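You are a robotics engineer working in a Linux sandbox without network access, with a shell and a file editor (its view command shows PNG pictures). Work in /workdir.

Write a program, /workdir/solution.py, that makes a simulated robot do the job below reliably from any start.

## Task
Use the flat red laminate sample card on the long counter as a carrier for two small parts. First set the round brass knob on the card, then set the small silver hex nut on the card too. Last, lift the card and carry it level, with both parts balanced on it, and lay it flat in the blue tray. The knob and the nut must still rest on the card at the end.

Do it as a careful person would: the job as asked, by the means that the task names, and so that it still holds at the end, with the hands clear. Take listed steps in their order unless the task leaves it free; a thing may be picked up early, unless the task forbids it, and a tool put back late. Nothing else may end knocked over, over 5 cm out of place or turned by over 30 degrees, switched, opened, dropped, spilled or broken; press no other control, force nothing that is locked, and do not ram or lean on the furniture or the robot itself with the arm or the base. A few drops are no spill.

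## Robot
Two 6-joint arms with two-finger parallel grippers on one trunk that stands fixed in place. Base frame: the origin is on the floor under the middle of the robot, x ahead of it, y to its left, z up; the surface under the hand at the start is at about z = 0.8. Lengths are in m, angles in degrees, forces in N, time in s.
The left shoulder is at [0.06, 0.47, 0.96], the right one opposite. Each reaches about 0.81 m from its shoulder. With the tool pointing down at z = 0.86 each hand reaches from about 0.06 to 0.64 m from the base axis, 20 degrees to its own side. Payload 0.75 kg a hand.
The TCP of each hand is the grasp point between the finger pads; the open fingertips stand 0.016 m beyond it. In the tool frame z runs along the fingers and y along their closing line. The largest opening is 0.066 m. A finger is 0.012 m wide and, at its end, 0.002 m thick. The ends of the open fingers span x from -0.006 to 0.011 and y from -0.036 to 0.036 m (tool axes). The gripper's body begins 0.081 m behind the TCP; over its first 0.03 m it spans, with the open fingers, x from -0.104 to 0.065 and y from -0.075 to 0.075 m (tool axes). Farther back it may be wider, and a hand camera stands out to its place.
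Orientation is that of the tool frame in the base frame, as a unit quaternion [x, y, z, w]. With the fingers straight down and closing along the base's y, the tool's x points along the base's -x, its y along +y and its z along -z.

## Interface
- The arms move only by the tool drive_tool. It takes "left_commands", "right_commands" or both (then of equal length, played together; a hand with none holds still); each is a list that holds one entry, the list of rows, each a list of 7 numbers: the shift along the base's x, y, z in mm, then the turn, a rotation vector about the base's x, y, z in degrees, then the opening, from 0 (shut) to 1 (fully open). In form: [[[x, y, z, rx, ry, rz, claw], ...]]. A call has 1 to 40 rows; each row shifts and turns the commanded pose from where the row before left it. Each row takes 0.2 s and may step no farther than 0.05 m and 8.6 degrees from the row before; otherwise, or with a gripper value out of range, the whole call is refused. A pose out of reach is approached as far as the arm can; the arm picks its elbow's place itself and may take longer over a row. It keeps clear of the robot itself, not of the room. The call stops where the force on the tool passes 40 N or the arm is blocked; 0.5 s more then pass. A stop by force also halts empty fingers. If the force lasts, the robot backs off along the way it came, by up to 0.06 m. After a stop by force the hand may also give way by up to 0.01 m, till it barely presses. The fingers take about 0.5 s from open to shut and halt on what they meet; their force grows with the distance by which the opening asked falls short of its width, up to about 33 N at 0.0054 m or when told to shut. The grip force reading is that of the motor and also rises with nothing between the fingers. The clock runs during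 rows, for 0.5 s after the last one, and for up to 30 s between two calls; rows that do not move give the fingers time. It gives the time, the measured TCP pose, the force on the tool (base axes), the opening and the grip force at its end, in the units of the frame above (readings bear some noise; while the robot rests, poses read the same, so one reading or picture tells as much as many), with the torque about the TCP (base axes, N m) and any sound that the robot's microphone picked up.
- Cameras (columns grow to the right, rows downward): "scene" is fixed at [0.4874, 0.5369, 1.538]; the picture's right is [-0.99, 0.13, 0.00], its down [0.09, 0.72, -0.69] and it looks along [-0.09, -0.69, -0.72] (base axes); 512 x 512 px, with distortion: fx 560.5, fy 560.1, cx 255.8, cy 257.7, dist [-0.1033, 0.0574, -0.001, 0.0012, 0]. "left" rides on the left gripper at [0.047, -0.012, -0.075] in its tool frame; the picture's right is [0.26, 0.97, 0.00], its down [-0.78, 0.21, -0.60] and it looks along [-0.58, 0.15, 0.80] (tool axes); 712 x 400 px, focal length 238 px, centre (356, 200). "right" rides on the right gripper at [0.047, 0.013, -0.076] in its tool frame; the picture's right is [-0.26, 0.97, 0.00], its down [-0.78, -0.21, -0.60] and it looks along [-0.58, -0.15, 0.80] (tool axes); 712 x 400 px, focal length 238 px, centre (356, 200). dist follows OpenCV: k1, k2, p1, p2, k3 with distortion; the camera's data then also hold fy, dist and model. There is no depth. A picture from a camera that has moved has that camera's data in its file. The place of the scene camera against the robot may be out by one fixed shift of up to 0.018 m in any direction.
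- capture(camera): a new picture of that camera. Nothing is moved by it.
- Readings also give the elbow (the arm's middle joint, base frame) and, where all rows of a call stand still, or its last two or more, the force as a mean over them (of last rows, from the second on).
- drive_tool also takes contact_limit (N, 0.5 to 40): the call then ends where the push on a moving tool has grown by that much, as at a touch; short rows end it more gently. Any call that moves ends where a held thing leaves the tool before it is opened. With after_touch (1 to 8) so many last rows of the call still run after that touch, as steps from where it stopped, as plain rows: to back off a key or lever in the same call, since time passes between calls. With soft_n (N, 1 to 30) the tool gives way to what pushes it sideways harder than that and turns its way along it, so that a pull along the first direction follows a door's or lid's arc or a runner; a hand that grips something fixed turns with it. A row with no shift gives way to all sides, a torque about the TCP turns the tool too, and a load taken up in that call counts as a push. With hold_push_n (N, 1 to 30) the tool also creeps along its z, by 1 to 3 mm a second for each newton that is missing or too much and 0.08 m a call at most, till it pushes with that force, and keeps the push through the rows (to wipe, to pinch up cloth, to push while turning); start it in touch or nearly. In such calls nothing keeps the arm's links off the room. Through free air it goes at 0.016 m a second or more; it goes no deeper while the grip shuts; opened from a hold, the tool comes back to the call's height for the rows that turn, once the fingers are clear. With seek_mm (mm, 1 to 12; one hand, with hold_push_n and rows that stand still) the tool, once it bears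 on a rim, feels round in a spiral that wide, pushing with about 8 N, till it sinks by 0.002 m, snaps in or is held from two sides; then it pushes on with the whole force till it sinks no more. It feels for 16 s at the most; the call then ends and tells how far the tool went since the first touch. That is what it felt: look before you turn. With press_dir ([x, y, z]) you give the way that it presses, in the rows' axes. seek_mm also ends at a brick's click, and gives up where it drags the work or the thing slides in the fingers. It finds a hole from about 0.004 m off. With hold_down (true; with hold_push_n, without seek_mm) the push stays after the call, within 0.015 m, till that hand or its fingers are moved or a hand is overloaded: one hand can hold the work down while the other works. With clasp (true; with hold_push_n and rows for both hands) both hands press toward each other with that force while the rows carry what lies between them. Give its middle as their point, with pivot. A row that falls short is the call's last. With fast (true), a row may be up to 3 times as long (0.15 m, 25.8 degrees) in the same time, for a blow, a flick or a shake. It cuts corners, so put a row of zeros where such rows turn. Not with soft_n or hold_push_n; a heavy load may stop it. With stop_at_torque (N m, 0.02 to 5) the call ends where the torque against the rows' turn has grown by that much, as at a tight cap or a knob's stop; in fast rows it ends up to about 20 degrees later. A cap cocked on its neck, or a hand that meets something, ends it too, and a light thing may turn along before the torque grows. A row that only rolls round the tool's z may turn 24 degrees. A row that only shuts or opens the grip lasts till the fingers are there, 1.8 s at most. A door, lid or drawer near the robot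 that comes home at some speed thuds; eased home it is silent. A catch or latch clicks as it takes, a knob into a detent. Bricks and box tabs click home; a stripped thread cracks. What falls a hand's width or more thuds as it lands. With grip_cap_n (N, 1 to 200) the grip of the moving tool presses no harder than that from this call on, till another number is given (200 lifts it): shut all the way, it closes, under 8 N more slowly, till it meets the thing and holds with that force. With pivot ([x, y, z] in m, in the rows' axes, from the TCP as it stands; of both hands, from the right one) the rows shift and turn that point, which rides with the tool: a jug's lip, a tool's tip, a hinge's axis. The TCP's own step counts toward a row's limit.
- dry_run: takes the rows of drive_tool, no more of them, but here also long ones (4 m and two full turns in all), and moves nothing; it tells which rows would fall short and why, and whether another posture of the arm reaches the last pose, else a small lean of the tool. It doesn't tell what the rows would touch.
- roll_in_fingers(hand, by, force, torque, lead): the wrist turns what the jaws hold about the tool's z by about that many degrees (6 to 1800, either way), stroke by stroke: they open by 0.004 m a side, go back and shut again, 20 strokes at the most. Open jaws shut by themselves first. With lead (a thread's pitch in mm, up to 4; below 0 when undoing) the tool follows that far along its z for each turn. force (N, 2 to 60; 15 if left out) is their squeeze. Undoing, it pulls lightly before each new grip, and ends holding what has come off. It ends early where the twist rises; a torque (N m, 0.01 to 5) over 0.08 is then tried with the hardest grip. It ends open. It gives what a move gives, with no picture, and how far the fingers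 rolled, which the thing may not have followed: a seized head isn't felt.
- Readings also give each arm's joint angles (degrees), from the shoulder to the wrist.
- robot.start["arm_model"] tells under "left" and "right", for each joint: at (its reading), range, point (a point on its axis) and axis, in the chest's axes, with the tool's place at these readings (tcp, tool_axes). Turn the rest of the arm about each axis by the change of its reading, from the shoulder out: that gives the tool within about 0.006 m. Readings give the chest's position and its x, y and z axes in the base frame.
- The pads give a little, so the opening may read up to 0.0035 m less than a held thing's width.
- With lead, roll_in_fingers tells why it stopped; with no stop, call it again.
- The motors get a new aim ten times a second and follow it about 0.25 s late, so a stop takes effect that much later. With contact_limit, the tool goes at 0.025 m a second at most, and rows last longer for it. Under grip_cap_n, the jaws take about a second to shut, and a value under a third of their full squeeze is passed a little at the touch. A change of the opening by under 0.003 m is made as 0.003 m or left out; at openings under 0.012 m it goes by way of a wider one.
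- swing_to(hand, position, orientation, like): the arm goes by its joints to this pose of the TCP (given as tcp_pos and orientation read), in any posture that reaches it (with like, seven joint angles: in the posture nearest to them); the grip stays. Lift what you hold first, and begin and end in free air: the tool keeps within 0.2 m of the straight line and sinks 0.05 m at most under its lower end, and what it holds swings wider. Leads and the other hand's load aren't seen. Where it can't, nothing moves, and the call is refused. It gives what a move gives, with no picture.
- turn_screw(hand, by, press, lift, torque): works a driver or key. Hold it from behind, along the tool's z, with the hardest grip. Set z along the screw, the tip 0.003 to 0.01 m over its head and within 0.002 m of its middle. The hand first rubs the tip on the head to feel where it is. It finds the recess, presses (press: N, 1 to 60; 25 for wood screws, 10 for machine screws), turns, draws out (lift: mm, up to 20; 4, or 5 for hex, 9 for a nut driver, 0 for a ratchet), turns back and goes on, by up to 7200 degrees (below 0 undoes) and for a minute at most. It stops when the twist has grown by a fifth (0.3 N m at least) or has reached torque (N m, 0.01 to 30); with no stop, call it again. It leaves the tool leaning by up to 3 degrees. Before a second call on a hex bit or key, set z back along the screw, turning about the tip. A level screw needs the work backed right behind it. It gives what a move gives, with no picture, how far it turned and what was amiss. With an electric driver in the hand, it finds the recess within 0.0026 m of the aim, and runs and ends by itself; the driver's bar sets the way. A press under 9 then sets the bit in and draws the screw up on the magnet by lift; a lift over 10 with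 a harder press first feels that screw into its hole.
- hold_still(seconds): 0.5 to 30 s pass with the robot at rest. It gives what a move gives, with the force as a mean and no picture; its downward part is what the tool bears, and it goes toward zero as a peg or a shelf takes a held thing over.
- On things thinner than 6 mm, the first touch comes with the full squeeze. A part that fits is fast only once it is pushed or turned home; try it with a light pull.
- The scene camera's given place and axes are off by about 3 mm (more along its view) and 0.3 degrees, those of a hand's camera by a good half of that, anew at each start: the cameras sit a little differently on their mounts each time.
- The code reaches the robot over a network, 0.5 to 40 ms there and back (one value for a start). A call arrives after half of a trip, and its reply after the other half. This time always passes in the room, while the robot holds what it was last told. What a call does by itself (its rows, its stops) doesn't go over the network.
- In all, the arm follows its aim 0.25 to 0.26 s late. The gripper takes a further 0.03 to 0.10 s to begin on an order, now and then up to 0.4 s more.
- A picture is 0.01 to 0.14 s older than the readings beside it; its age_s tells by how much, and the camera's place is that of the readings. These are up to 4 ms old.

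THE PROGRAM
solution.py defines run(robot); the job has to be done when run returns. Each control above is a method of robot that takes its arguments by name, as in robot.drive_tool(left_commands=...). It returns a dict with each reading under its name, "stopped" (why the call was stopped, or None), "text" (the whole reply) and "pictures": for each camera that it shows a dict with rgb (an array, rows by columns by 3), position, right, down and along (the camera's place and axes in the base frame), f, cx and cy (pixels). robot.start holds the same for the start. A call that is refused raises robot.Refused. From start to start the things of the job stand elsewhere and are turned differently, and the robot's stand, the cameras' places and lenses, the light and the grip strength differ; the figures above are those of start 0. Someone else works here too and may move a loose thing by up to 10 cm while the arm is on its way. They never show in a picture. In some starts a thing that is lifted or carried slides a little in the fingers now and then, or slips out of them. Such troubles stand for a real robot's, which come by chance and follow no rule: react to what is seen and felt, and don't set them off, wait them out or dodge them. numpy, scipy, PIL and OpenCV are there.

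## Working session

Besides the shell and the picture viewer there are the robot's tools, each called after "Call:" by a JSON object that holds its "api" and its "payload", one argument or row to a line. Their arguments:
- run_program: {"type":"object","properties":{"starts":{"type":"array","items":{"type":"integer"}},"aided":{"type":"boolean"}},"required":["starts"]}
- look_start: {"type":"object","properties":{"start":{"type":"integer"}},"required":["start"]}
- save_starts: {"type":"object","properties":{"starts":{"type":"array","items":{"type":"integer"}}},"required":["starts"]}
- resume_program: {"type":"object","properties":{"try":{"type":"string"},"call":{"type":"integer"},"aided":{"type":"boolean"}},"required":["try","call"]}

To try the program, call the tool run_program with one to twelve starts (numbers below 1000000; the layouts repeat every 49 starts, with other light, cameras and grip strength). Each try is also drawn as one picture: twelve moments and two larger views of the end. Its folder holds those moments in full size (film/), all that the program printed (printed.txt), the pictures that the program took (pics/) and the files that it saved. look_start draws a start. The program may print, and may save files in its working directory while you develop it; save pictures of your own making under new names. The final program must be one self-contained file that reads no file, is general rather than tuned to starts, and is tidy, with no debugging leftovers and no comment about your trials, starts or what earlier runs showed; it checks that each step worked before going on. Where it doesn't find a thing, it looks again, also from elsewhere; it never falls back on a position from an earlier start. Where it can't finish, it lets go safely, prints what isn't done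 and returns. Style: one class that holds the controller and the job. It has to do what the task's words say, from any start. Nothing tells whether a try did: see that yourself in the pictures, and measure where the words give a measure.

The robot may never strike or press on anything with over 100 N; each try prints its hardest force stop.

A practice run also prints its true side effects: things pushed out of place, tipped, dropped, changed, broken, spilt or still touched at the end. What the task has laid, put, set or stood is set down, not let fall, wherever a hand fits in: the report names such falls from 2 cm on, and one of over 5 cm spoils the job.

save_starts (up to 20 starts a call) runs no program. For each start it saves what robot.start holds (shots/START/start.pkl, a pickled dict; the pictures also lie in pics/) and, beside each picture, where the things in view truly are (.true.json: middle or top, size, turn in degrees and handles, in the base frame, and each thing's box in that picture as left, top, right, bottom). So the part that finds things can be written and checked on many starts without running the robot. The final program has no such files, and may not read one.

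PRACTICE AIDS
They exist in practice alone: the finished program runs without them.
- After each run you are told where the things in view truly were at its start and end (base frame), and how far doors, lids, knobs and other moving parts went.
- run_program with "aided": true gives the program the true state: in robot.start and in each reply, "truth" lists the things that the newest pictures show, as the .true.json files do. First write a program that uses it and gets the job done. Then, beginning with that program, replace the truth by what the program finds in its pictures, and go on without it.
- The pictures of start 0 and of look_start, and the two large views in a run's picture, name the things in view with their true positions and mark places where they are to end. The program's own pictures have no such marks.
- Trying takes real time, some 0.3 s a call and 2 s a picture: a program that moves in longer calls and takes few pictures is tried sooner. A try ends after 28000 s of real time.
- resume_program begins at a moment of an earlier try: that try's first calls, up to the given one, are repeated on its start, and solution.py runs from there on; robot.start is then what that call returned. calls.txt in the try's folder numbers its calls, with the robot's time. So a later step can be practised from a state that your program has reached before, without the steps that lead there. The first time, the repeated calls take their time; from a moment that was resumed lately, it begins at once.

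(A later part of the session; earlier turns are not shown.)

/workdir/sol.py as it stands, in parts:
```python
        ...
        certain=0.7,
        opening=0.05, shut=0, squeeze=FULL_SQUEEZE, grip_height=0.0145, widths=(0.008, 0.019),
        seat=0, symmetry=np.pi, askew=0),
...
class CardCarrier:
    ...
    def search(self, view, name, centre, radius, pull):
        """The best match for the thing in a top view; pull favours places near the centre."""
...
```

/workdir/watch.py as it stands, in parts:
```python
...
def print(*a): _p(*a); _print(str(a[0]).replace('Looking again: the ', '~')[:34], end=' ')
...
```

Call:
{"api": "run_program", "payload": {
  "starts": [136,137,138,139,140,141,142,143,144,145,146,151],
  "aided": true
}}

```text
start 136: the program ran to its end; ended at 204 s after 146 calls; force stops 0; side effects: none; picture: runs/025_start136/film.png
truly, at the start (base frame, m): cabinet knob middle [0.579, 0.121, 0.813], turned 131.0 degrees; laminate sample middle [0.508, 0.023, 0.803], turned 75.0 degrees; hex nut middle [0.609, -0.07, 0.803], turned 10.0 degrees; parts tray middle [0.537, -0.285, 0.82], turned 29.0 degrees; chalk line reel middle [0.373, 0.695, 0.813], turned -80.0 degrees; disc sander middle [0.423, 0.436, 0.856], turned -58.0 degrees
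truly, at the end (base frame, m): cabinet knob middle [0.527, -0.277, 0.823], turned 148.0 degrees; laminate sample middle [0.531, -0.295, 0.807], turned 104.0 degrees; hex nut middle [0.538, -0.317, 0.813], turned 59.0 degrees; parts tray middle [0.537, -0.284, 0.82], turned 29.0 degrees; disc sander switch middle [0.426, 0.43, 0.871], slid to -0.0 (shut 0.0, open 0.012); disc sander middle [0.423, 0.436, 0.856], turned -58.0 degrees
truly, parts that move: disc sander switch slides from 0 (shut) to 12 (open) mm: -0 at the start, -0 to -0 on the way, -0 at the end
T knob ; T nut ; T card ; Done: the card lies in the tray with the knob and the nut on it.

start 137: the program ran to its end; ended at 162 s after 126 calls; force stops 0; side effects: none; picture: runs/025_start137/film.png
truly, at the start (base frame, m): cabinet knob middle [0.341, 0.109, 0.813], turned 32.0 degrees; laminate sample middle [0.323, -0.084, 0.803], turned -155.0 degrees; hex nut middle [0.442, -0.046, 0.803], turned 82.0 degrees; parts tray middle [0.418, -0.295, 0.82], turned 13.0 degrees; disc sander switch middle [0.376, 0.38, 0.871], slid to -0.0 (shut 0.0, open 0.012); disc sander middle [0.373, 0.386, 0.856], turned -58.0 degrees; masonry bit middle [0.67, 0.049, 0.805], turned -82.0 degrees
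truly, at the end (base frame, m): cabinet knob middle [0.415, -0.303, 0.823], turned 20.0 degrees; laminate sample middle [0.428, -0.289, 0.807], turned -152.0 degrees; hex nut middle [0.451, -0.277, 0.813], turned 105.0 degrees; parts tray middle [0.42, -0.294, 0.82], turned 13.0 degrees; disc sander switch middle [0.376, 0.38, 0.871], slid to -0.0 (shut 0.0, open 0.012); disc sander middle [0.373, 0.386, 0.856], turned -58.0 degrees
truly, parts that move: disc sander switch slides from 0 (shut) to 12 (open) mm: -0 at the start, -0 to -0 on the way, -0 at the end
T knob ; T nut ; T card ; Done: the card lies in the tray with the knob and the nut on it.

start 138: the program ran to its end; ended at 283 s after 188 calls; force stops 0; side effects: none; picture: runs/025_start138/film.png
truly, at the start (base frame, m): cabinet knob middle [0.45, 0.16, 0.813], turned 173.0 degrees; laminate sample middle [0.522, -0.063, 0.803], turned 7.0 degrees; hex nut middle [0.604, 0.033, 0.803], turned 63.0 degrees; parts tray middle [0.486, -0.317, 0.82], turned -68.0 degrees; disc sander switch middle [0.426, 0.38, 0.871], slid to -0.0 (shut 0.0, open 0.012); disc sander middle [0.423, 0.386, 0.856], turned -58.0 degrees; masonry bit middle [0.72, 0.049, 0.805], turned -82.0 degrees
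truly, at the end (base frame, m): cabinet knob middle [0.519, -0.176, 0.859], turned 131.0 degrees; laminate sample middle [0.502, -0.181, 0.843], turned 26.0 degrees; hex nut middle [0.482, -0.193, 0.849], turned 77.0 degrees; parts tray middle [0.486, -0.317, 0.82], turned -68.0 degrees; disc sander switch middle [0.426, 0.38, 0.871], slid to -0.0 (shut 0.0, open 0.012); disc sander middle [0.423, 0.386, 0.856], turned -58.0 degrees
truly, parts that move: disc sander switch slides from 0 (shut) to 12 (open) mm: -0 at the start, -0 to -0 on the way, -0 at the end
T knob ; T nut ; T card ;    STOP 111 stopped in row 10 (right hand): the held thing left the tool; the commanded pose is now th
Looking again: the card slipped out of the fingers.
T knob ; T knob ; Looking again: no arm can move the knob.
T knob ; T card ; Looking again: no arm can move the card.
T card ; Looking again: no arm can move the card.
T card ; Looking again: no arm can move the card.
T card ; Looking again: no arm can move the card.
T card ; Looking again: no arm can move the card.
T card ; Looking again: no arm can move the card.
Not done: the loaded card is not seen lying in the tray.

start 139: the program ran to its end; ended at 217 s after 161 calls; force stops 0; side effects: none; picture: runs/025_start139/film.png
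truly, at the start (base frame, m): cabinet knob middle [0.47, 0.143, 0.813], turned -141.0 degrees; laminate sample middle [0.564, 0.001, 0.803], turned -70.0 degrees; hex nut middle [0.577, 0.124, 0.803], turned 96.0 degrees; parts tray middle [0.501, -0.249, 0.82], turned -168.0 degrees; disc sander switch middle [0.376, 0.48, 0.871], slid to -0.0 (shut 0.0, open 0.012); disc sander middle [0.373, 0.486, 0.856], turned -58.0 degrees; masonry bit middle [0.67, 0.149, 0.805], turned -82.0 degrees
truly, at the end (base frame, m): cabinet knob middle [0.497, -0.26, 0.823], turned -174.0 degrees; laminate sample middle [0.503, -0.243, 0.807], turned -121.0 degrees; hex nut middle [0.516, -0.218, 0.813], turned 43.0 degrees; parts tray middle [0.502, -0.249, 0.82], turned -168.0 degrees; disc sander switch middle [0.376, 0.48, 0.871], slid to -0.0 (shut 0.0, open 0.012); disc sander middle [0.373, 0.486, 0.856], turned -58.0 degrees
truly, parts that move: disc sander switch slides from 0 (shut) to 12 (open) mm: -0 at the start, -0 to -0 on the way, -0 at the end
T card (stage); T knob ; T nut ; T card ; Done: the card lies in the tray with the knob and the nut on it.

start 140: the program ran to its end; ended at 263 s after 197 calls; force stops 0; side effects: none; picture: runs/025_start140/film.png
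truly, at the start (base frame, m): cabinet knob middle [0.39, 0.076, 0.813], turned 102.0 degrees; laminate sample middle [0.472, -0.156, 0.803], turned 91.0 degrees; hex nut middle [0.541, -0.114, 0.803], turned 6.0 degrees; parts tray middle [0.427, -0.365, 0.82], turned 131.0 degrees; masonry bit middle [0.67, 0.049, 0.805], turned -82.0 degrees; disc sander middle [0.373, 0.386, 0.856], turned -58.0 degrees
truly, at the end (base frame, m): cabinet knob middle [0.44, -0.363, 0.823], turned 47.0 degrees; laminate sample middle [0.427, -0.375, 0.807], turned 47.0 degrees; hex nut middle [0.409, -0.394, 0.813], turned -58.0 degrees; parts tray middle [0.428, -0.365, 0.82], turned 131.0 degrees; disc sander switch middle [0.376, 0.38, 0.871], slid to -0.0 (shut 0.0, open 0.012); disc sander middle [0.373, 0.386, 0.856], turned -58.0 degrees
truly, parts that move: disc sander switch slides from 0 (shut) to 12 (open) mm: -0 at the start, -0 to -0 on the way, -0 at the end
T knob ; Looking again: the fingers missed the knob.
T knob ; Looking again: the fingers missed the knob.
T knob ; T nut ; T card ; Done: the card lies in the tray with the knob and the nut on it.

start 141: the program ran to its end; ended at 186 s after 138 calls; force stops 0; side effects: none; picture: runs/025_start141/film.png
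truly, at the start (base frame, m): cabinet knob middle [0.406, 0.136, 0.813], turned 34.0 degrees; laminate sample middle [0.506, 0.164, 0.803], turned 75.0 degrees; hex nut middle [0.614, 0.025, 0.803], turned 107.0 degrees; parts tray middle [0.359, -0.166, 0.82], turned 81.0 degrees; disc sander switch middle [0.376, 0.48, 0.871], slid to -0.0 (shut 0.0, open 0.012)
truly, at the end (base frame, m): cabinet knob middle [0.363, -0.116, 0.823], turned 93.0 degrees; laminate sample middle [0.372, -0.13, 0.807], turned 134.0 degrees; hex nut middle [0.387, -0.151, 0.813], turned -179.0 degrees; parts tray middle [0.36, -0.167, 0.82], turned 81.0 degrees; disc sander switch middle [0.376, 0.48, 0.871], slid to -0.0 (shut 0.0, open 0.012); disc sander middle [0.373, 0.486, 0.856], turned -58.0 degrees
truly, parts that move: disc sander switch slides from 0 (shut) to 12 (open) mm: -0 at the start, -0 to -0 on the way, -0 at the end
T knob ; T nut ; T card ; Done: the card lies in the tray with the knob and the nut on it.

start 142: the program ran to its end; ended at 161 s after 120 calls; force stops 0; side effects: none; picture: runs/025_start142/film.png
truly, at the start (base frame, m): cabinet knob middle [0.357, 0.039, 0.813], turned 81.0 degrees; laminate sample middle [0.44, 0.005, 0.803], turned 71.0 degrees; hex nut middle [0.529, 0.009, 0.803], turned 34.0 degrees; parts tray middle [0.42, -0.242, 0.82], turned -156.0 degrees; disc sander switch middle [0.426, 0.38, 0.871], slid to -0.0 (shut 0.0, open 0.012); disc sander middle [0.423, 0.386, 0.856], turned -58.0 degrees; masonry bit middle [0.72, 0.049, 0.805], turned -82.0 degrees
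truly, at the end (base frame, m): cabinet knob middle [0.432, -0.228, 0.823], turned 97.0 degrees; laminate sample middle [0.43, -0.244, 0.807], turned 89.0 degrees; hex nut middle [0.432, -0.272, 0.813], turned -27.0 degrees; parts tray middle [0.417, -0.24, 0.82], turned -156.0 degrees; disc sander switch middle [0.426, 0.38, 0.871], slid to -0.0 (shut 0.0, open 0.012); disc sander middle [0.423, 0.386, 0.856], turned -58.0 degrees
truly, parts that move: disc sander switch slides from 0 (shut) to 12 (open) mm: -0 at the start, -0 to -0 on the way, -0 at the end
T knob ; T nut ; T card ; Done: the card lies in the tray with the knob and the nut on it.

start 143: the program ran to its end; ended at 167 s after 124 calls; force stops 0; side effects: none; picture: runs/025_start143/film.png
truly, at the start (base frame, m): cabinet knob middle [0.472, 0.099, 0.813], turned 5.0 degrees; laminate sample middle [0.316, -0.074, 0.803], turned 76.0 degrees; hex nut middle [0.541, -0.083, 0.803], turned -125.0 degrees; parts tray middle [0.379, -0.377, 0.82], turned 70.0 degrees; disc sander switch middle [0.376, 0.33, 0.871], slid to -0.0 (shut 0.0, open 0.012); disc sander middle [0.373, 0.336, 0.856], turned -58.0 degrees; masonry bit middle [0.67, -0.001, 0.805], turned -82.0 degrees
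truly, at the end (base frame, m): cabinet knob middle [0.384, -0.367, 0.823], turned -65.0 degrees; laminate sample middle [0.372, -0.375, 0.807], turned 46.0 degrees; hex nut middle [0.355, -0.394, 0.813], turned -119.0 degrees; parts tray middle [0.378, -0.376, 0.82], turned 70.0 degrees; disc sander switch middle [0.376, 0.33, 0.871], slid to -0.0 (shut 0.0, open 0.012); disc sander middle [0.373, 0.336, 0.856], turned -58.0 degrees
truly, parts that move: disc sander switch slides from 0 (shut) to 12 (open) mm: -0 at the start, -0 to -0 on the way, -0 at the end
T knob ; T nut ; T card ; Done: the card lies in the tray with the knob and the nut on it.

start 144: the program ran to its end; ended at 215 s after 157 calls; force stops 0; side effects: none; picture: runs/025_start144/film.png
truly, at the start (base frame, m): cabinet knob middle [0.405, 0.149, 0.813], turned -174.0 degrees; laminate sample middle [0.377, -0.074, 0.803], turned 126.0 degrees; hex nut middle [0.51, 0.024, 0.803], turned 94.0 degrees; parts tray middle [0.505, -0.338, 0.82], turned -5.0 degrees; disc sander switch middle [0.426, 0.38, 0.871], slid to -0.0 (shut 0.0, open 0.012); disc sander middle [0.423, 0.386, 0.856], turned -58.0 degrees; masonry bit middle [0.72, 0.049, 0.805], turned -82.0 degrees
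truly, at the end (base frame, m): cabinet knob middle [0.517, -0.338, 0.823], turned 68.0 degrees; laminate sample middle [0.508, -0.342, 0.807], turned 59.0 degrees; hex nut middle [0.496, -0.364, 0.813], turned -10.0 degrees; parts tray middle [0.506, -0.338, 0.82], turned -5.0 degrees; disc sander switch middle [0.426, 0.38, 0.871], slid to -0.0 (shut 0.0, open 0.012); disc sander middle [0.423, 0.386, 0.856], turned -58.0 degrees
truly, parts that move: disc sander switch slides from 0 (shut) to 12 (open) mm: -0 at the start, -0 to -0 on the way, -0 at the end
T knob ; T nut ; T card ;    STOP 107 stopped in row 5 (right hand): the held thing left the tool; the commanded pose is now the
Looking again: the card slipped out of the fingers.
T card ; Done: the card lies in the tray with the knob and the nut on it.

start 145: the program ran to its end; ended at 169 s after 125 calls; force stops 0; side effects: none; picture: runs/025_start145/film.png
truly, at the start (base frame, m): cabinet knob middle [0.413, 0.134, 0.813], turned -59.0 degrees; laminate sample middle [0.337, -0.027, 0.803], turned -147.0 degrees; hex nut middle [0.621, 0.032, 0.803], turned 117.0 degrees; parts tray middle [0.437, -0.296, 0.82], turned 35.0 degrees; disc sander switch middle [0.376, 0.43, 0.871], slid to -0.0 (shut 0.0, open 0.012); disc sander middle [0.373, 0.436, 0.856], turned -58.0 degrees
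truly, at the end (base frame, m): cabinet knob middle [0.428, -0.296, 0.823], turned -71.0 degrees; laminate sample middle [0.442, -0.285, 0.807], turned -153.0 degrees; hex nut middle [0.467, -0.273, 0.813], turned 72.0 degrees; parts tray middle [0.438, -0.295, 0.82], turned 35.0 degrees; disc sander switch middle [0.376, 0.43, 0.871], slid to -0.0 (shut 0.0, open 0.012); disc sander middle [0.373, 0.436, 0.856], turned -58.0 degrees
truly, parts that move: disc sander switch slides from 0 (shut) to 12 (open) mm: -0 at the start, -0 to -0 on the way, -0 at the end
T knob ; T nut ; T card ; Done: the card lies in the tray with the knob and the nut on it.

start 146: the program ran to its end; ended at 210 s after 152 calls; force stops 0; side effects: none; picture: runs/025_start146/film.png
truly, at the start (base frame, m): cabinet knob middle [0.434, 0.177, 0.813], turned 161.0 degrees; laminate sample middle [0.55, -0.091, 0.803], turned -21.0 degrees; hex nut middle [0.454, -0.043, 0.803], turned -83.0 degrees; parts tray middle [0.492, -0.355, 0.82], turned 156.0 degrees; disc sander switch middle [0.376, 0.38, 0.871], slid to -0.0 (shut 0.0, open 0.012); disc sander middle [0.373, 0.386, 0.856], turned -58.0 degrees; masonry bit middle [0.67, 0.049, 0.805], turned -82.0 degrees
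truly, at the end (base frame, m): cabinet knob middle [0.507, -0.351, 0.823], turned 82.0 degrees; laminate sample middle [0.492, -0.356, 0.807], turned 15.0 degrees; hex nut middle [0.467, -0.363, 0.813], turned -74.0 degrees; parts tray middle [0.493, -0.355, 0.82], turned 156.0 degrees; disc sander switch middle [0.376, 0.38, 0.871], slid to -0.0 (shut 0.0, open 0.012); disc sander middle [0.373, 0.386, 0.856], turned -58.0 degrees
truly, parts that move: disc sander switch slides from 0 (shut) to 12 (open) mm: -0 at the start, -0 to -0 on the way, -0 at the end
T card (stage); T knob ; T nut ; T card ; Done: the card lies in the tray with the knob and the nut on it.

start 151: the program ran to its end; ended at 163 s after 122 calls; force stops 0; side effects: none; picture: runs/025_start151/film.png
truly, at the start (base frame, m): cabinet knob middle [0.316, 0.08, 0.813], turned 88.0 degrees; laminate sample middle [0.305, -0.011, 0.803], turned 35.0 degrees; hex nut middle [0.481, 0.005, 0.803], turned -132.0 degrees; parts tray middle [0.529, -0.315, 0.82], turned -86.0 degrees; disc sander switch middle [0.376, 0.38, 0.871], slid to -0.0 (shut 0.0, open 0.012); disc sander middle [0.373, 0.386, 0.856], turned -58.0 degrees; masonry bit middle [0.67, 0.049, 0.805], turned -82.0 degrees
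truly, at the end (base frame, m): cabinet knob middle [0.539, -0.313, 0.823], turned 84.0 degrees; laminate sample middle [0.526, -0.318, 0.807], turned 29.0 degrees; hex nut middle [0.504, -0.33, 0.813], turned -156.0 degrees; parts tray middle [0.53, -0.315, 0.82], turned -86.0 degrees; disc sander switch middle [0.376, 0.38, 0.871], slid to -0.0 (shut 0.0, open 0.012); disc sander middle [0.373, 0.386, 0.856], turned -58.0 degrees
truly, parts that move: disc sander switch slides from 0 (shut) to 12 (open) mm: -0 at the start, -0 to -0 on the way, -0 at the end
T knob ; T nut ; T card ; Done: the card lies in the tray with the knob and the nut on it.
```

```bash
cd /workdir && grep -n "TAKE knob" runs/025_start140/trace.txt; sed -n 17,125p runs/025_start140/trace.txt | cut -c1-190
```

```text
26:TAKE knob right cost 0.7
86:TAKE knob right cost 1.5
134:TAKE knob right cost 2.1
  10 t22 l go [ 120.  220. 1020.][-70.   0.] e[-1.9 -1.   2. ][-0.  0.] F[ 1.7 -0.6  7.2] w66.0 
TRANSFER knob None card[ 472. -156.  803.]y91t0 knob[390.  76. 813.]y102t0 nut[ 541. -114.  803.]y6t0
  11 t25 r go [ 453.1 -194.7  950. ][60. 25.] e[-0.  -1.   1.4][-0.1 -0.1] F[-12.1  -6.1  -1.3] w66.0 
  12 t26 r go [ 453.1 -194.7  901.2][60. 25.] e[2.5 0.2 0.1][ 0.2 -0.2] F[1.3 0.8 6.7] w66.0 
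  13 search r card [ 477.7 -159.8] s1.71 err[ 5.7 -3.8]
  13 see r card ok=True [ 475.9 -158.6] y91 b0.800 s1.71 err[ 3.9 -2.6] z[ 0.1 -0.3 -0.1 -1.4  0.6  0.4]
  13 search r knob [ 488.4 -140.1] s0.56 err[  98.4 -216.1]
  13 search r nut [ 541.9 -119.6] s1.19 err[ 0.9 -5.6]
  13 see r nut ok=True [ 540.4 -121.3] y34 b0.800 s1.19 err[-0.6 -7.3] z[ 0.  -0.3 -0.1 -1.5  0.9  0.6]
TAKE knob right cost 0.7
  14 t28 r go [ 449.8 -200.5  950. ][60. 25.] e[ 0.3 -1.6 -0.5][-0.2  0.1] F[ 0.5  0.6 -8.3] w66.0 
  15 t30 r go [385.1  56.9 950. ][60. 25.] e[ 2.5  0.8 -1. ][ 0.2 -0. ] F[-12.9 -22.   -5. ] w66.0 
  16 t32 r go [385.1  56.9 915.7][60. 25.] e[-0.8 -1.7 -2.5][ 0.  -0.6] F[3.4 3.9 4.6] w66.0 
  18 search r knob [394.4  73.4] s1.78 err[ 4.4 -2.6]
  18 see r knob ok=True [394.4  73.1] y-0 b0.800 s1.78 err[ 4.4 -2.9] z[ 0.1 -0.4 -0.1 -1.5  0.9  0.6]
  19 t35 r go [390.9  67.2 849.9][59.6 25. ] e[-1.5 -2.  -4. ][-0.  -0.6] F[-3.7 -7.4  3.2] w50.0 
  20 search r knob [395.4  74.1] s1.49 err[ 5.4 -1.9]
  20 see r knob ok=True [396.8  76.8] y2 b0.800 s1.49 err[6.8 0.8] z[ 0.1 -0.3 -0.1 -1.5  0.1  0.8]
  21 t36 r go [396.8  76.8 816. ][62.2 25. ] e[ 0.5  0.2 -0.4][-0.2  0.3] F[-12.1 -19.1   1.9] w50.0 
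  22 t37 r go [396.8  76.8 809. ][62.2 25. ] e[-0.2 -0.4 -0.8][0.2 0.1] F[2.  2.6 4.2] w50.0 
  23 t38 r tc [396.8  76.8 806. ][62.2 25. ] e[ 0.8  0.9 -0.5][-0.1  0. ] F[-13.1 -20.    1.3] w50.0 
  24 t39 r tc [396.8  76.8 803. ][62.2 25. ] e[0.5 0.7 2.2][-0.1  0. ] F[11.7 18.6 -6.5] w50.0 
  25 t40 r tc [396.8  76.8 800. ][62.2 25. ] e[0.9 0.8 1.6][-0.2  0.2] F[-2.6 -5.2  8.1] w50.0 
  26 t41 r tc [396.8  76.8 797. ][62.2 25. ] e[1.  1.  4.5][-0.2  0.3] F[-3.  -5.9 11.2] w50.0 
  27 t42 r tc [396.8  76.8 794. ][62.2 25. ] e[1.5 1.4 7.5][-0.5  0.5] F[ 1.9  3.3 14.2] w49.8 
  TOUCH 1.5 card[ 472. -156.  803.]y91t0 knob[390.  76. 813.]y102t0 nut[ 541. -114.  803.]y6t0
  29 t44 r go [396.8  76.8 824. ][62.2 25. ] e[2.4 1.2 7.2][-0.1  1. ] F[ 8.5 15.  -5.9] w50.0 
  30 t46 r go [396.8  76.8 816. ][62.2 25. ] e[-0.7 -1.5 -4.3][-0.2 -0.7] F[ -6.6 -12.6   3.6] w50.0 
  31 search r knob [396.3  76.3] s1.53 err[6.3 0.3]
  31 see r knob ok=True [397.  78.] y-3 b0.800 s1.53 err[7. 2.] z[ 0.1  0.1 -0.2 -1.5 -0.6  0.9]
  32 t47 r go [396.8  76.8 836. ][62.2 25. ] e[1.7 4.3 7.5][0.1 0.9] F[ 8.9 15.  -6.1] w50.0 
  33 t48 r go [397.  78. 816.][56.9 25. ] e[ 0.3 -0.5 -3.4][ 0.1 -0.6] F[2.8 4.4 5.3] w50.0 
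  34 t50 r go [397.  78. 809.][56.9 25. ] e[-1.  -0.9 -1.8][ 0.1 -0.4] F[2.9 3.2 3.3] w50.0 
  35 t50 r tc [397.  78. 806.][56.9 25. ] e[ 0.1 -1.3 -0.1][-0.2 -0.3] F[-2.  -2.7  4.6] w50.0 
  36 t52 r tc [397.  78. 803.][56.9 25. ] e[ 0.2 -0.3 -0. ][-0.1  0.1] F[2.  3.1 5.6] w50.0 
  37 t52 r tc [397.  78. 800.][56.9 25. ] e[1.2 0.5 0.5][-0.2  0.1] F[-11.4 -20.9   3. ] w50.0 
  38 t53 r tc [397.  78. 797.][56.9 25. ] e[1.4 0.8 2.8][-0.2  0.1] F[1.  1.  9.6] w50.0 
  39 t54 r tc [397.  78. 794.][56.9 25. ] e[1.7 0.9 5.7][-0.4  0.2] F[ 4.1  5.4 12.2] w50.0 
  40 t55 r tc [397.  78. 791.][56.9 25. ] e[2.1 1.5 8.7][-0.5  0.5] F[ 1.   3.2 14.3] w50.0 
  TOUCH -0.3 card[ 472. -156.  803.]y91t0 knob[390.  76. 813.]y102t0 nut[ 541. -114.  803.]y6t0
  42 t58 r go [397.   78.  822.2][56.9 25. ] e[-0.1  1.2  1.8][-0.   0.4] F[ 1.9  2.  -7.8] w50.0 
  43 t59 r go [397.   78.  814.2][56.9 25. ] e[-0.2 -1.6 -2.2][ 0.1 -0.2] F[3.  4.2 5. ] w50.0 
  44 search r knob [396.5  77.5] s1.46 err[6.5 1.5]
  44 see r knob ok=True [397.7  79.6] y-4 b0.800 s1.46 err[7.7 3.6] z[ 0.1  0.1 -0.3 -1.4 -0.9  0.9]
  GRIP w30.0 f24.3 card[ 472. -156.  803.]y91t0 knob[391.  75. 813.]y102t0 nut[ 541. -114.  803.]y6t0
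Looking again: the fingers missed the knob.
  47 t67 r go [397.   78.  844.2][56.9 25. ] e[-0.   1.6  2.9][0.2 0.3] F[-0.6  1.  -8.5] w42.0 
  48 t69 r go [389.1  65.9 950. ][56.9 25. ] e[ 0.9 -1.6  0.8][0.  0.3] F[-0.4  0.3 -8.1] w42.0 
  49 t72 r go [ 120. -220. 1020.][70.  0.] e[-0.6 -0.6 -2.2][-0.1 -0.2] F[ 3.8 11.8  3.1] w42.0 
  50 search s tray [ 432. -368.] s1.91 err[ 5. -3.]
  50 see s tray ok=True [ 429.3 -367.2] y131 b0.800 s1.91 err[ 2.3 -2.2] 
  50 search s card [ 476. -156.] s1.80 err[4. 0.]
  50 see s card ok=True [ 475.5 -156. ] y91 b0.800 s1.80 err[3.5 0. ] 
  50 search s knob [395.5  73. ] s1.62 err[ 4.5 -2. ]
  50 search s nut [ 545. -115.] s1.20 err[ 4. -1.]
  51 t77 r go [ 461.4 -166.6  950. ][37.1  9.9] e[ 0.7  0.1 -3.3][-0.  -0.2] F[-14.8 -10.7  -3.8] w42.0 
  52 t78 r go [ 461.4 -166.6  902.8][37.1  9.9] e[-0.6  2.2 -3.8][ 0.  -0.4] F[2.9 1.1 6.2] w42.0 
  54 search r card [ 479.7 -153.7] s1.79 err[7.7 2.3]
  54 see r card ok=True [ 482.6 -157.5] y91 b0.800 s1.79 err[10.6 -1.5] z[ 0.2  0.1 -0.3 -2.4 -0.8  1.2]
  54 search r knob [ 493.6 -137.5] s0.55 err[ 102.6 -212.5]
  54 search r nut [ 548.6 -116.5] s1.19 err[ 7.6 -2.5]
  54 see r nut ok=True [ 547.6 -115.8] y13 b0.800 s1.19 err[ 6.6 -1.8] z[ 0.1  0.1 -0.2 -2.4 -0.6  1.3]
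TRANSFER knob None card[ 472. -156.  803.]y91t0 knob[391.  75. 813.]y102t0 nut[ 541. -114.  803.]y6t0
  55 t84 r go [ 429.2 -157.5  899.1][ 0. 30.] e[1.6 0.6 1.8][-0.3 -0.1] F[10.1 10.9 -4.4] w66.0 
  56 search r card [ 478.8 -153.3] s1.79 err[6.8 2.7]
  56 see r card ok=True [ 478.1 -154.7] y92 b0.800 s1.79 err[6.1 1.3] z[ 0.2  0.2 -0.2 -2.8 -0.6  1. ]
  56 search r knob [ 489.1 -134.7] s0.52 err[  98.1 -209.7]
  56 search r nut [ 540.1 -111.7] s0.81 err[-0.9  2.3]
  56 see r nut ok=True [ 539.3 -112.4] y-22 b0.800 s0.81 err[-1.7  1.6] z[ 0.1  0.2 -0.2 -2.8 -0.6  0.9]
TAKE knob right cost 1.5
  57 t85 r go [ 419.1 -157.5  950. ][ 0. 30.] e[-0.1  1.4  0.9][-0.4  0. ] F[ 1.1  0.6 -8.3] w66.0 
  58 t87 r go [370.9  58.8 950. ][30. 30.] e[1.2 2.8 0.1][-0.3 -0.2] F[-10.1 -21.6  -4.5] w66.0 
  59 t89 r go [370.9  58.8 913.6][30. 30.] e[1.3 1.9 1.7][-0.  -0.1] F[1.5 3.6 5.3] w66.0 
  61 search r knob [402.5  77. ] s1.60 err[11.5  2. ]
  61 see r knob ok=True [402.9  77.8] y-2 b0.800 s1.60 err[11.9  2.8] z[ 0.1  0.1 -0.2 -2.9 -0.8  0.9]
  62 t92 r go [394.2  73.1 849.2][28.5 30. ] e[0.9 0.8 2.7][-0.2  0.1] F[ -9.8 -18.6   2.2] w50.0 
  63 search r knob [402.4  77.3] s1.45 err[11.4  2.3]
  63 see r knob ok=True [402.8  77.4] y-1 b0.800 s1.45 err[11.8  2.4] z[ 0.1  0.  -0.2 -3.1 -1.   0.7]
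  64 t93 r go [402.8  77.4 816. ][29.5 30. ] e[ 1.2 -1.   1.6][-0.1  0.1] F[ -9.8 -18.5   2.7] w50.0 
  65 t94 r go [402.8  77.4 809. ][29.5 30. ] e[-0.8  0.4  1.4][0.3 0. ] F[3.3 3.5 4.7] w50.0 
  66 t95 r tc [402.8  77.4 806. ][29.5 30. ] e[0.  1.  1.9][0.1 0.2] F[-4.1 -9.7  2.9] w50.0 
  67 t96 r tc [402.8  77.4 803. ][29.5 30. ] e[0.5 0.2 3.1][-0.1  0.2] F[1.9 4.3 4.6] w50.0 
  68 t97 r tc [402.8  77.4 800. ][29.5 30. ] e[0.3 0.3 2.8][-0.1  0.2] F[0.3 0.  4.6] w50.0 
  69 t98 r tc [402.8  77.4 797. ][29.5 30. ] e[0.1 0.2 4.2][-0.1  0.3] F[-10.7 -19.4   7. ] w50.0 
  70 t99 r tc [402.8  77.4 794. ][29.5 30. ] e[0.6 0.9 7.2][-0.1  0.4] F[-7.  -8.9  9.7] w50.3 
  TOUCH 1.2 card[ 472. -156.  803.]y91t0 knob[391.  75. 813.]y102t0 nut[ 541. -114.  803.]y6t0
  72 t101 r go [402.8  77.4 823.7][29.5 30. ] e[ 1.4 -1.1  5.9][0.  0.4] F[ 5.3  9.4 -6.6] w50.0 
  73 t103 r go [402.8  77.4 815.7][29.5 30. ] e[-0.3 -0.8 -3.5][-0.1  0.1] F[-1.2 -4.2  4.8] w50.0 
  74 search r knob [402.3  76.9] s1.50 err[11.3  1.9]
  74 see r knob ok=True [401.1  76.9] y1 b0.800 s1.50 err[10.1  1.9] z[ 0.1  0.2 -0.2 -3.2 -1.2  0.7]
  GRIP w29.7 f23.9 card[ 472. -156.  803.]y91t0 knob[392.  74. 813.]y103t0 nut[ 541. -114.  803.]y6t0
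Looking again: the fingers missed the knob.
  77 t111 r go [402.8  77.4 845.7][29.5 30. ] e[ 0.3 -0.1  2.8][-0.1  0.4] F[ 2.1  2.4 -7.5] w41.8 
  78 t113 r go [384.8  67.2 950. ][29.5 30. ] e[ 0.9 -0.4  4.9][0.2 0.1] F[ 0.5  0.4 -7.9] w41.8 
  79 t116 r go [ 120. -220. 1020.][70.  0.] e[-1.7 -2.3 -2.5][0.1 0.3] F[ 3.6 12.3  3. ] w41.8 
  80 search s tray [ 432. -368.] s1.91 err[ 5. -3.]
  80 see s tray ok=True [ 429.4 -367.2] y131 b0.800 s1.91 err[ 2.4 -2.2] 
  80 search s card [ 476. -156.] s1.81 err[4. 0.]
  80 see s card ok=True [ 475.5 -156.1] y91 b0.800 s1.81 err[ 3.5 -0.1] 
  80 search s knob [397.   71.5] s1.62 err[ 5.  -2.5]
  80 search s nut [ 545. -115.] s1.20 err[ 4. -1.]
  81 t121 r go [ 461.4 -166.8  950. ][37.1  9.9] e[-0.6 -1.5 -2.9][0.1 0. ] F[-14.3  -9.9  -4. ] w41.8 
  82 t122 r go [ 461.4 -166.8  902.8][37.1  9.9] e[ 1.4 -0.3 -2.2][-0.3 -0.3] F[1.9 0.8 5.4] w41.8 
  84 search r card [ 485.7 -159.9] s1.79 err[13.7 -3.9]
  84 see r card ok=True [ 484.4 -160.5] y92 b0.800 s1.79 err[12.4 -4.5] z[ 0.1  0.1 -0.3 -3.  -0.5  0.9]
  84 search r knob [ 496.9 -140.5] s0.55 err[ 104.9 -214.5]
  84 search r nut [ 550.4 -118.5] s1.19 err[ 9.4 -4.5]
  84 see r nut ok=True [ 548.4 -118.9] y-21 b0.800 s1.19 err[ 7.4 -4.9] z[ 0.2  0.1 -0.3 -2.9 -0.4  0.8]
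TRANSFER knob None card[ 472. -156.  803.]y91t0 knob[392.  74. 813.]y103t0 nut[ 541. -114.  803.]y6t0
```

View /workdir/runs/025_start138/film.png

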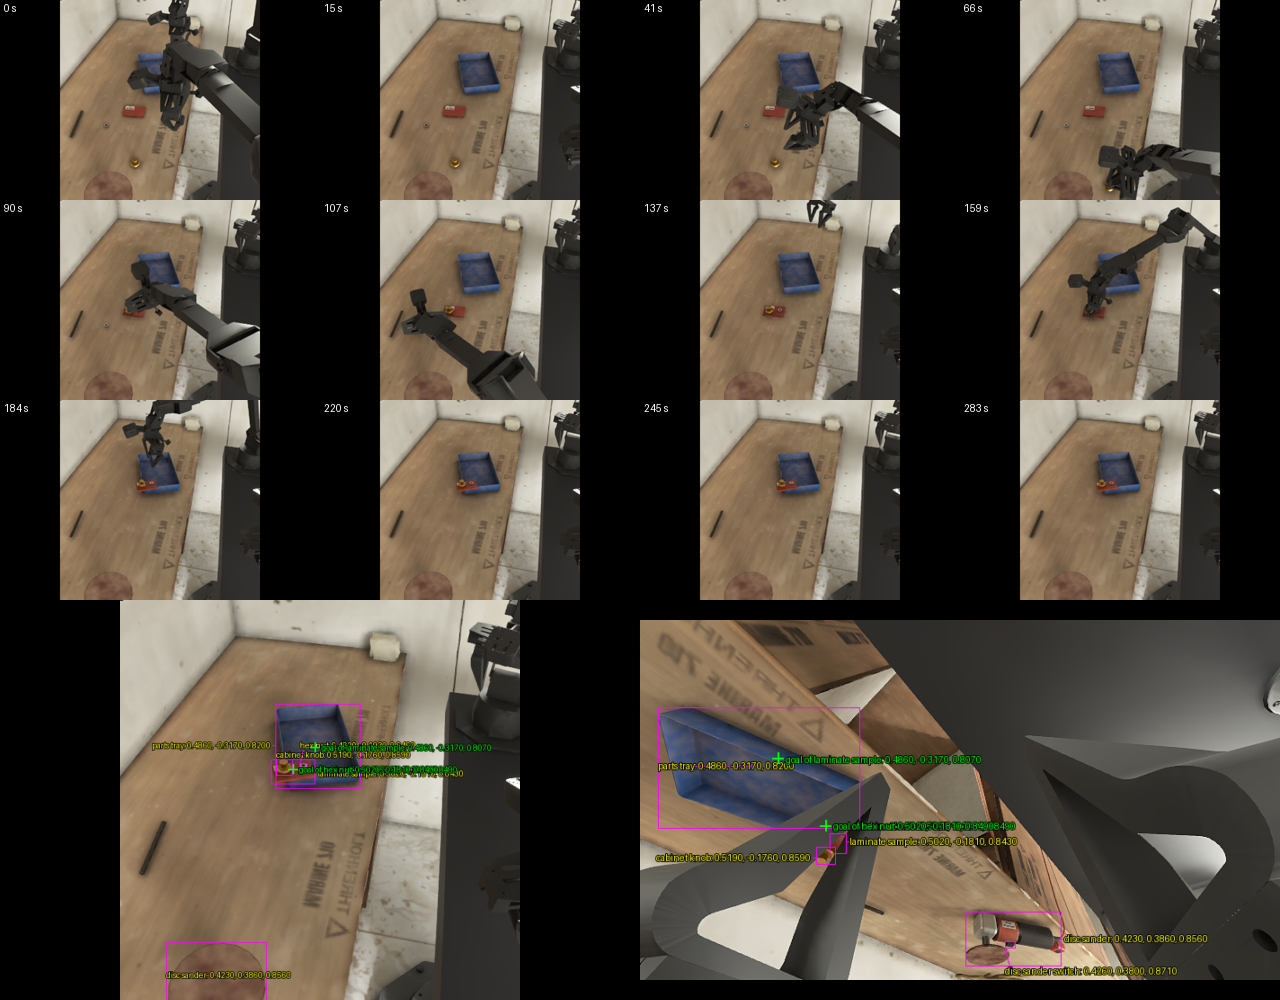

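```bash
cd /workdir && sed -n 125,165p runs/025_start140/trace.txt | cut -c1-170; ls runs/025_start140/pics/*right.png | tr '\n' ' '; grep -h -B3 "GRIP" runs/02[235]_*/trace.txt | grep -A1 "see . knob" | grep GRIP | awk '{print $2}' | tr '\n' ' '; cat mont.py
```

```text
TRANSFER knob None card[ 472. -156.  803.]y91t0 knob[392.  74. 813.]y103t0 nut[ 541. -114.  803.]y6t0
  85 t126 r go [ 463.4 -165.3  950. ][37.1  9.9] e[-0.9 -0.1  1.7][0.2 0.4] F[-0.2  0.  -8.4] w65.8 
  86 t128 r go [ 470.6 -212.   950. ][75. 30.] e[2.  0.1 1.4][0.1 0.4] F[15.4  7.4 -1.6] w65.8 
  87 t129 r go [ 470.6 -212.   899.1][75. 30.] e[-0.7 -0.9  0.2][ 0.4 -0.1] F[1.2 1.4 5.6] w65.8 
  88 search r card [ 482.6 -164.3] s1.67 err[10.6 -8.3]
  88 see r card ok=True [ 476.7 -155.8] y89 b0.800 s1.67 err[4.7 0.2] z[ 0.2  0.2 -0.7 -1.4  1.   2.5]
  88 search r knob [ 489.2 -138.8] s0.57 err[  97.2 -212.8]
  88 search r nut [ 543.7 -120.8] s1.19 err[ 2.7 -6.8]
  88 see r nut ok=True [ 543. -122.] y33 b0.800 s1.19 err[ 2. -8.] z[ 0.2  0.1 -0.7 -1.5  1.   2.7]
TAKE knob right cost 2.1
  89 t130 r go [ 467.9 -221.8  950. ][75. 30.] e[-1.2  0.3  3.1][-0.   0.1] F[ 0.9  1.8 -8.1] w65.8 
  90 t133 r go [397.   43.2 950. ][90. 30.] e[ 1.  -0.9 -2. ][-0.  -0.4] F[-14.5 -18.   -4.7] w65.8 
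  91 t134 r go [397.   43.2 913.6][90. 30.] e[ 1.1 -1.4 -2.3][-0.2 -0.3] F[2.4 2.3 5.3] w65.8 
  93 search r knob [395.   75.5] s1.60 err[3.  1.5]
  93 see r knob ok=True [394.9  75.4] y-5 b0.800 s1.60 err[2.9 1.4] z[ 0.2  0.1 -0.7 -1.4  0.9  2.7]
  94 t137 r go [394.2  65.5 849.2][85.4 30. ] e[ 0.4 -0.5 -2.1][-0.1  0. ] F[-11.4 -16.6   2. ] w49.8 
  95 search r knob [394.4  74.9] s1.49 err[2.4 0.9]
  95 see r knob ok=True [395.7  76.5] y-2 b0.800 s1.49 err[3.7 2.5] z[ 0.2  0.2 -0.7 -1.2  0.5  2.6]
  96 t139 r go [395.7  76.5 816. ][87.6 30. ] e[-0.   1.2 -1.9][-0.2  0.1] F[ -9.9 -13.8   2.3] w49.8 
  97 t140 r go [395.7  76.5 809. ][87.6 30. ] e[ 1.1 -2.2 -0.7][ 0.1 -0.2] F[1.2 3.9 5.3] w49.8 
  98 t141 r tc [395.7  76.5 806. ][87.6 30. ] e[ 0.1 -1.3 -1.4][-0.3 -0.3] F[-6.4 -8.4  3.2] w49.8 
  99 t142 r tc [395.7  76.5 803. ][87.6 30. ] e[ 0.5 -0.5 -1.9][-0.2 -0. ] F[-4.2 -5.2  4.3] w49.8 
  100 t143 r tc [395.7  76.5 800. ][87.6 30. ] e[ 0.2 -0.3  0.9][-0.2  0.1] F[-10.9 -12.8   3.3] w49.8 
  101 t144 r tc [395.7  76.5 797. ][87.6 30. ] e[1.3 0.  3.6][-0.1  0.1] F[-3.  -6.7  5.7] w50.0 
  102 t145 r tc [395.7  76.5 794. ][87.6 30. ] e[2.1 0.4 6.2][-0.1  0.7] F[ 7.9  6.  12.4] w50.5 
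  TOUCH 0.2 card[ 472. -156.  803.]y91t0 knob[392.  74. 813.]y103t0 nut[ 541. -114.  803.]y6t0
  104 t147 r go [395.7  76.5 822.7][87.6 30. ] e[0.6 0.7 1.9][-0.2  0.5] F[-0.2 -1.1 -7.9] w49.8 
  105 t148 r go [395.7  76.5 814.7][87.6 30. ] e[-0.5 -1.6 -1.5][-0.3 -0.4] F[-1.8 -3.2  4.9] w49.8 
  106 search r knob [396.7  76. ] s1.50 err[4.7 2. ]
  106 see r knob ok=True [396.4  77.1] y-0 b0.800 s1.50 err[4.4 3.1] z[ 0.2  0.3 -0.7 -0.9 -0.   2.6]
  GRIP w15.2 f24.2 card[ 472. -156.  803.]y91t0 knob[392.  74. 813.]y103t0 nut[ 541. -114.  803.]y6t0
  108 t153 r go [395.7  76.5 824.5][87.6 30. ] e[0.8 1.  2.4][-0.1  0.2] F[ 3.1  3.3 -8.8] w15.2 knob[394.  74. 829.]y103t1
  109 t157 r go [ 477.  -138.6  834.5][75. 30.] e[-0.1  0.4 -0.1][0. 0.] F[15.6  9.4 -5.8] w15.2 knob[ 471. -139.  835.]y91t0
  110 search r card [ 479.  -149.5] s0.99 err[7.  6.5]
  110 see r card ok=True [ 476.6 -156.3] y88 b0.800 s0.99 err[ 4.6 -0.3] z[ 0.2  0.3 -0.7 -1.1  0.3  2.8]
  111 t158 r go [ 477.2 -139.1  836.5][75. 30.] e[-1.   0.2 -0.8][ 0.1 -0.1] F[ 5.   3.4 -8.3] w15.2 knob[ 472. -139.  837.]y91t0
  112 t159 r go [ 477.2 -139.1  829.5][75. 30.] e[-0.1  1.2 -1.1][-0.   0.1] F[3.1 0.5 4.9] w15.2 knob[ 473. -138.  830.]y91t1
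  113 t160 r tc [ 477.2 -139.1  826.5][75. 30.] e[-0.7  0.7 -1.3][ 0.  -0.1] F[2.  1.4 5.8] w15.2 knob[ 472. -139.  826.]y91t0
  114 t161 r tc [ 477.2 -139.1  823.5][75. 30.] e[-1.5  0.1 -1.7][ 0.  -0.4] F[-8.7 -4.6  3.9] w15.2 knob[ 471. -139.  823.]y91t0
  115 t162 r tc [ 477.2 -139.1  820.5][75. 30.] e[-1.7 -0.7 -2.7][ 0.1 -0.6] F[-11.2  -6.4   3.7] w15.0 knob[ 471. -140.  819.]y91t0
  116 t163 r tc [ 477.2 -139.1  817.5][75. 30.] e[-0.2  0.3  1.4][ 0.2 -0.1] F[-3.7 -2.4  0.5] w15.0 knob[ 473. -139.  820.]y91t0
runs/025_start140/pics/000_right.png runs/025_start140/pics/007_right.png runs/025_start140/pics/016_right.png runs/025_start140/pics/023_right.png runs/025_start140/pics/025_right.png runs/025_start140/pics/038_right.png runs/025_start140/pics/053_right.png runs/025_start140/pics/066_right.png runs/025_start140/pics/069_right.png runs/025_start140/pics/075_right.png runs/025_start140/pics/077_right.png runs/025_start140/pics/090_right.png runs/025_start140/pics/103_right.png runs/025_start140/pics/107_right.png runs/025_start140/pics/113_right.png runs/025_start140/pics/115_right.png runs/025_start140/pics/127_right.png runs/025_start140/pics/132_right.png runs/025_start140/pics/149_right.png runs/025_start140/pics/155_right.png runs/025_start140/pics/157_right.png runs/025_start140/pics/168_right.png runs/025_start140/pics/172_right.png runs/025_start140/pics/187_right.png runs/025_start140/pics/193_right.png runs/025_start140/pics/195_right.png runs/025_start140/pics/206_right.png runs/025_start140/pics/225_right.png w14.7 w15.1 w14.6 w15.0 w15.2 w15.2 w15.2 w15.4 w14.7 w14.7 w14.6 w15.0 w15.1 w14.3 w15.8 w15.3 w14.8 w15.7 w15.4 w15.2 w14.3 w15.9 w15.2 w50.0 w15.1 w30.0 w29.7 w15.2 w14.4 w15.2 w15.0 w15.1 w15.0 w15.0 w15.4 import sys,cv2,numpy as np,os
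# usage: mont.py out cols scale files...
out,cols,sc=sys.argv[1],int(sys.argv[2]),float(sys.argv[3]); fs=sys.argv[4:]
ims=[cv2.resize(cv2.imread(f),None,fx=sc,fy=sc,interpolation=cv2.INTER_AREA if sc<1 else cv2.INTER_CUBIC) for f in fs]
H=max(i.shape[0] for i in ims);W=max(i.shape[1] for i in ims)
rows=(len(ims)+cols-1)//cols
M=np.zeros((rows*H,cols*W,3),np.uint8)
for k,(i,f) in enumerate(zip(ims,fs)):
    cv2.putText(i,os.path.basename(f)[:-4],(5,18),0,.55,(0,255,255),1)
    M[k//cols*H:k//cols*H+i.shape[0],k%cols*W:k%cols*W+i.shape[1]]=i
cv2.imwrite(out,M)
```

```bash
cd /workdir && python - <<'E'
import cv2,numpy as np
fs=['025_start140/pics/038_right','025_start140/pics/053_right','025_start140/pics/090_right','025_start140/pics/127_right']
ims=[cv2.resize(cv2.imread('runs/'+f+'.png')[60:230,230:480],None,fx=2.2,fy=2.2,interpolation=cv2.INTER_CUBIC) for f in fs]
cv2.imwrite('m.png',np.vstack([np.hstack(ims[:2]),np.hstack(ims[2:])]))
E
```

```text
(no output)
```

View /workdir/m.png

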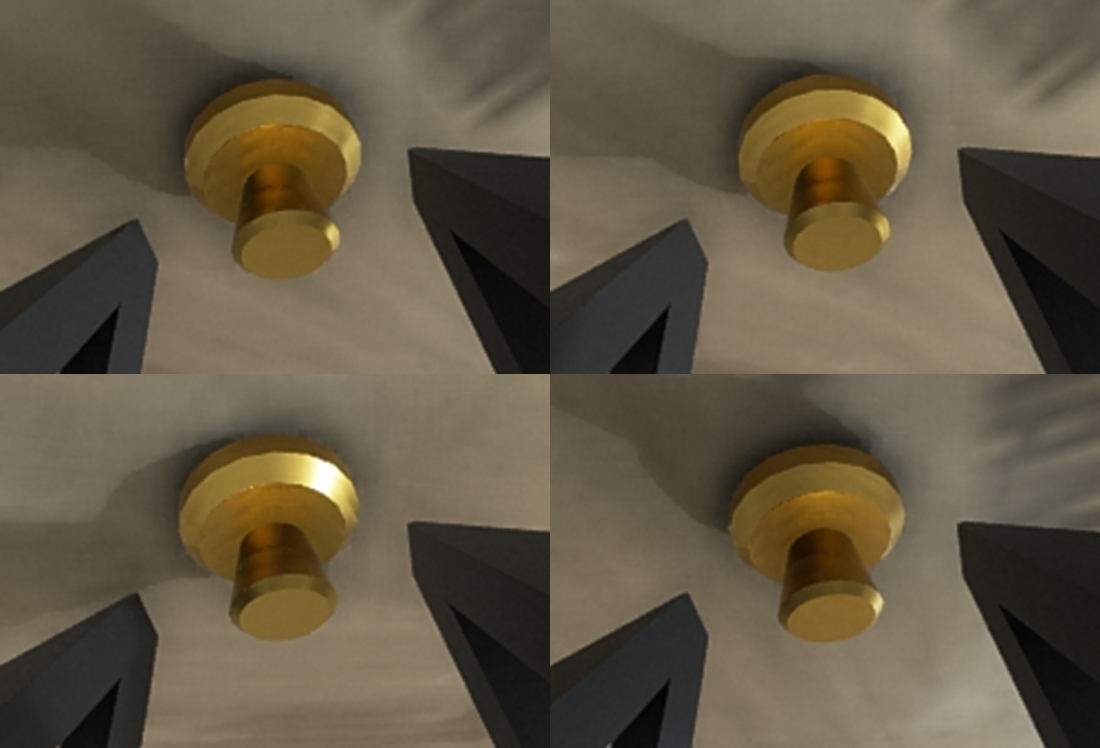

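```bash
cd /workdir && python - <<'E'
import re,glob,numpy as np
for pat in ('runs/023_*','runs/025_*'):
    T=[];S=[];N=[];K=[]
    for f in sorted(glob.glob(pat+'/trace.txt')):
        if '138' in f or '124' in f: continue
        t=open(f).read()
        for m in re.finditer(r'see [lr] tray ok=(\w+).* s([\d.]+) err\[\s*(\S+)\s+(\S+?)\s*\]',t): T.append([float(m[2]),np.hypot(float(m[3]),float(m[4]))])
        for m in re.finditer(r'search l sander .* s([\d.]+) err\[\s*(\S+)\s+(\S+?)\s*\]',t): S.append([float(m[1]),np.hypot(float(m[2]),float(m[3]))])
        L=t.split('\n')
        for i,l in enumerate(L):
            m=re.search(r'search [lr] nut .* s(-?[\d.]+) err\[\s*(\S+)\s+(\S+?)\s*\]',l)
            if m and np.hypot(float(m[2]),float(m[3]))<20: N.append(float(m[1]))
            m=re.search(r'search [lr] knob .* s(-?[\d.]+) err\[\s*(\S+)\s+(\S+?)\s*\]',l)
            if m and np.hypot(float(m[2]),float(m[3]))<20: K.append(float(m[1]))
    T=np.array(T);S=np.array(S)
    print(pat,'tray',T.mean(0).round(2),T.min(0),T.max(0).round(1),'sander',len(S),S.mean(0).round(2),S.min(0).round(2),S.max(0).round(1),'nut',np.sort(N)[:6],'knob',np.sort(K)[:6])
E
grep -h "sander" runs/025_*/trace.txt; sed -i 's/grip_height=0.0145/grip_height=0.0165/' sol.py
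```

```text
runs/023_* tray [1.14 7.57] [0.96       1.56524758] [ 1.4 13.8] sander 11 [ 1.35 15.26] [1.11 4.  ] [ 1.6 25.1] nut [0.47 0.6  0.75 0.82 0.83 0.83] knob [1.03 1.08 1.19 1.22 1.23 1.23]
runs/025_* tray [1.36 6.61] [1.1 0.5] [ 1.6 16.5] sander 11 [ 1.5  15.29] [1.28 2.83] [ 1.7 23.3] nut [0.81 1.07 1.12 1.12 1.12 1.13] knob [1.16 1.23 1.24 1.25 1.26 1.27]
  9 search l sander [464. 352.] s1.67 err[-8. -6.]
  9 search l sander [420. 328.] s1.50 err[-2. 20.]
  9 search l sander [464. 320.] s1.66 err[-8. 12.]
  9 search l sander [416. 424.] s1.28 err[-6. 16.]
  9 search l sander [420. 328.] s1.48 err[-2. 20.]
  9 search l sander [400. 408.] s1.42 err[-22.   0.]
  9 search l sander [456. 316.] s1.62 err[-16.   8.]
  9 search l sander [424. 272.] s1.47 err[ 2. 14.]
  9 search l sander [452. 320.] s1.58 err[-20.  12.]
  9 search l sander [420. 360.] s1.51 err[-2.  2.]
  9 search l sander [412. 308.] s1.47 err[-10.   0.]
  9 search l sander [412. 304.] s1.45 err[-10.  -4.]
```

```bash
cd /workdir && cp sol.py sol_v8.py && cp sol.py solution.py && awk 'length>100' solution.py; python -c "import solution" && python -m pyflakes solution.py 2>&1 | head; grep -n "open(\|truth\|pickle" solution.py
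```

```text
python3.13: No module named pyflakes
```

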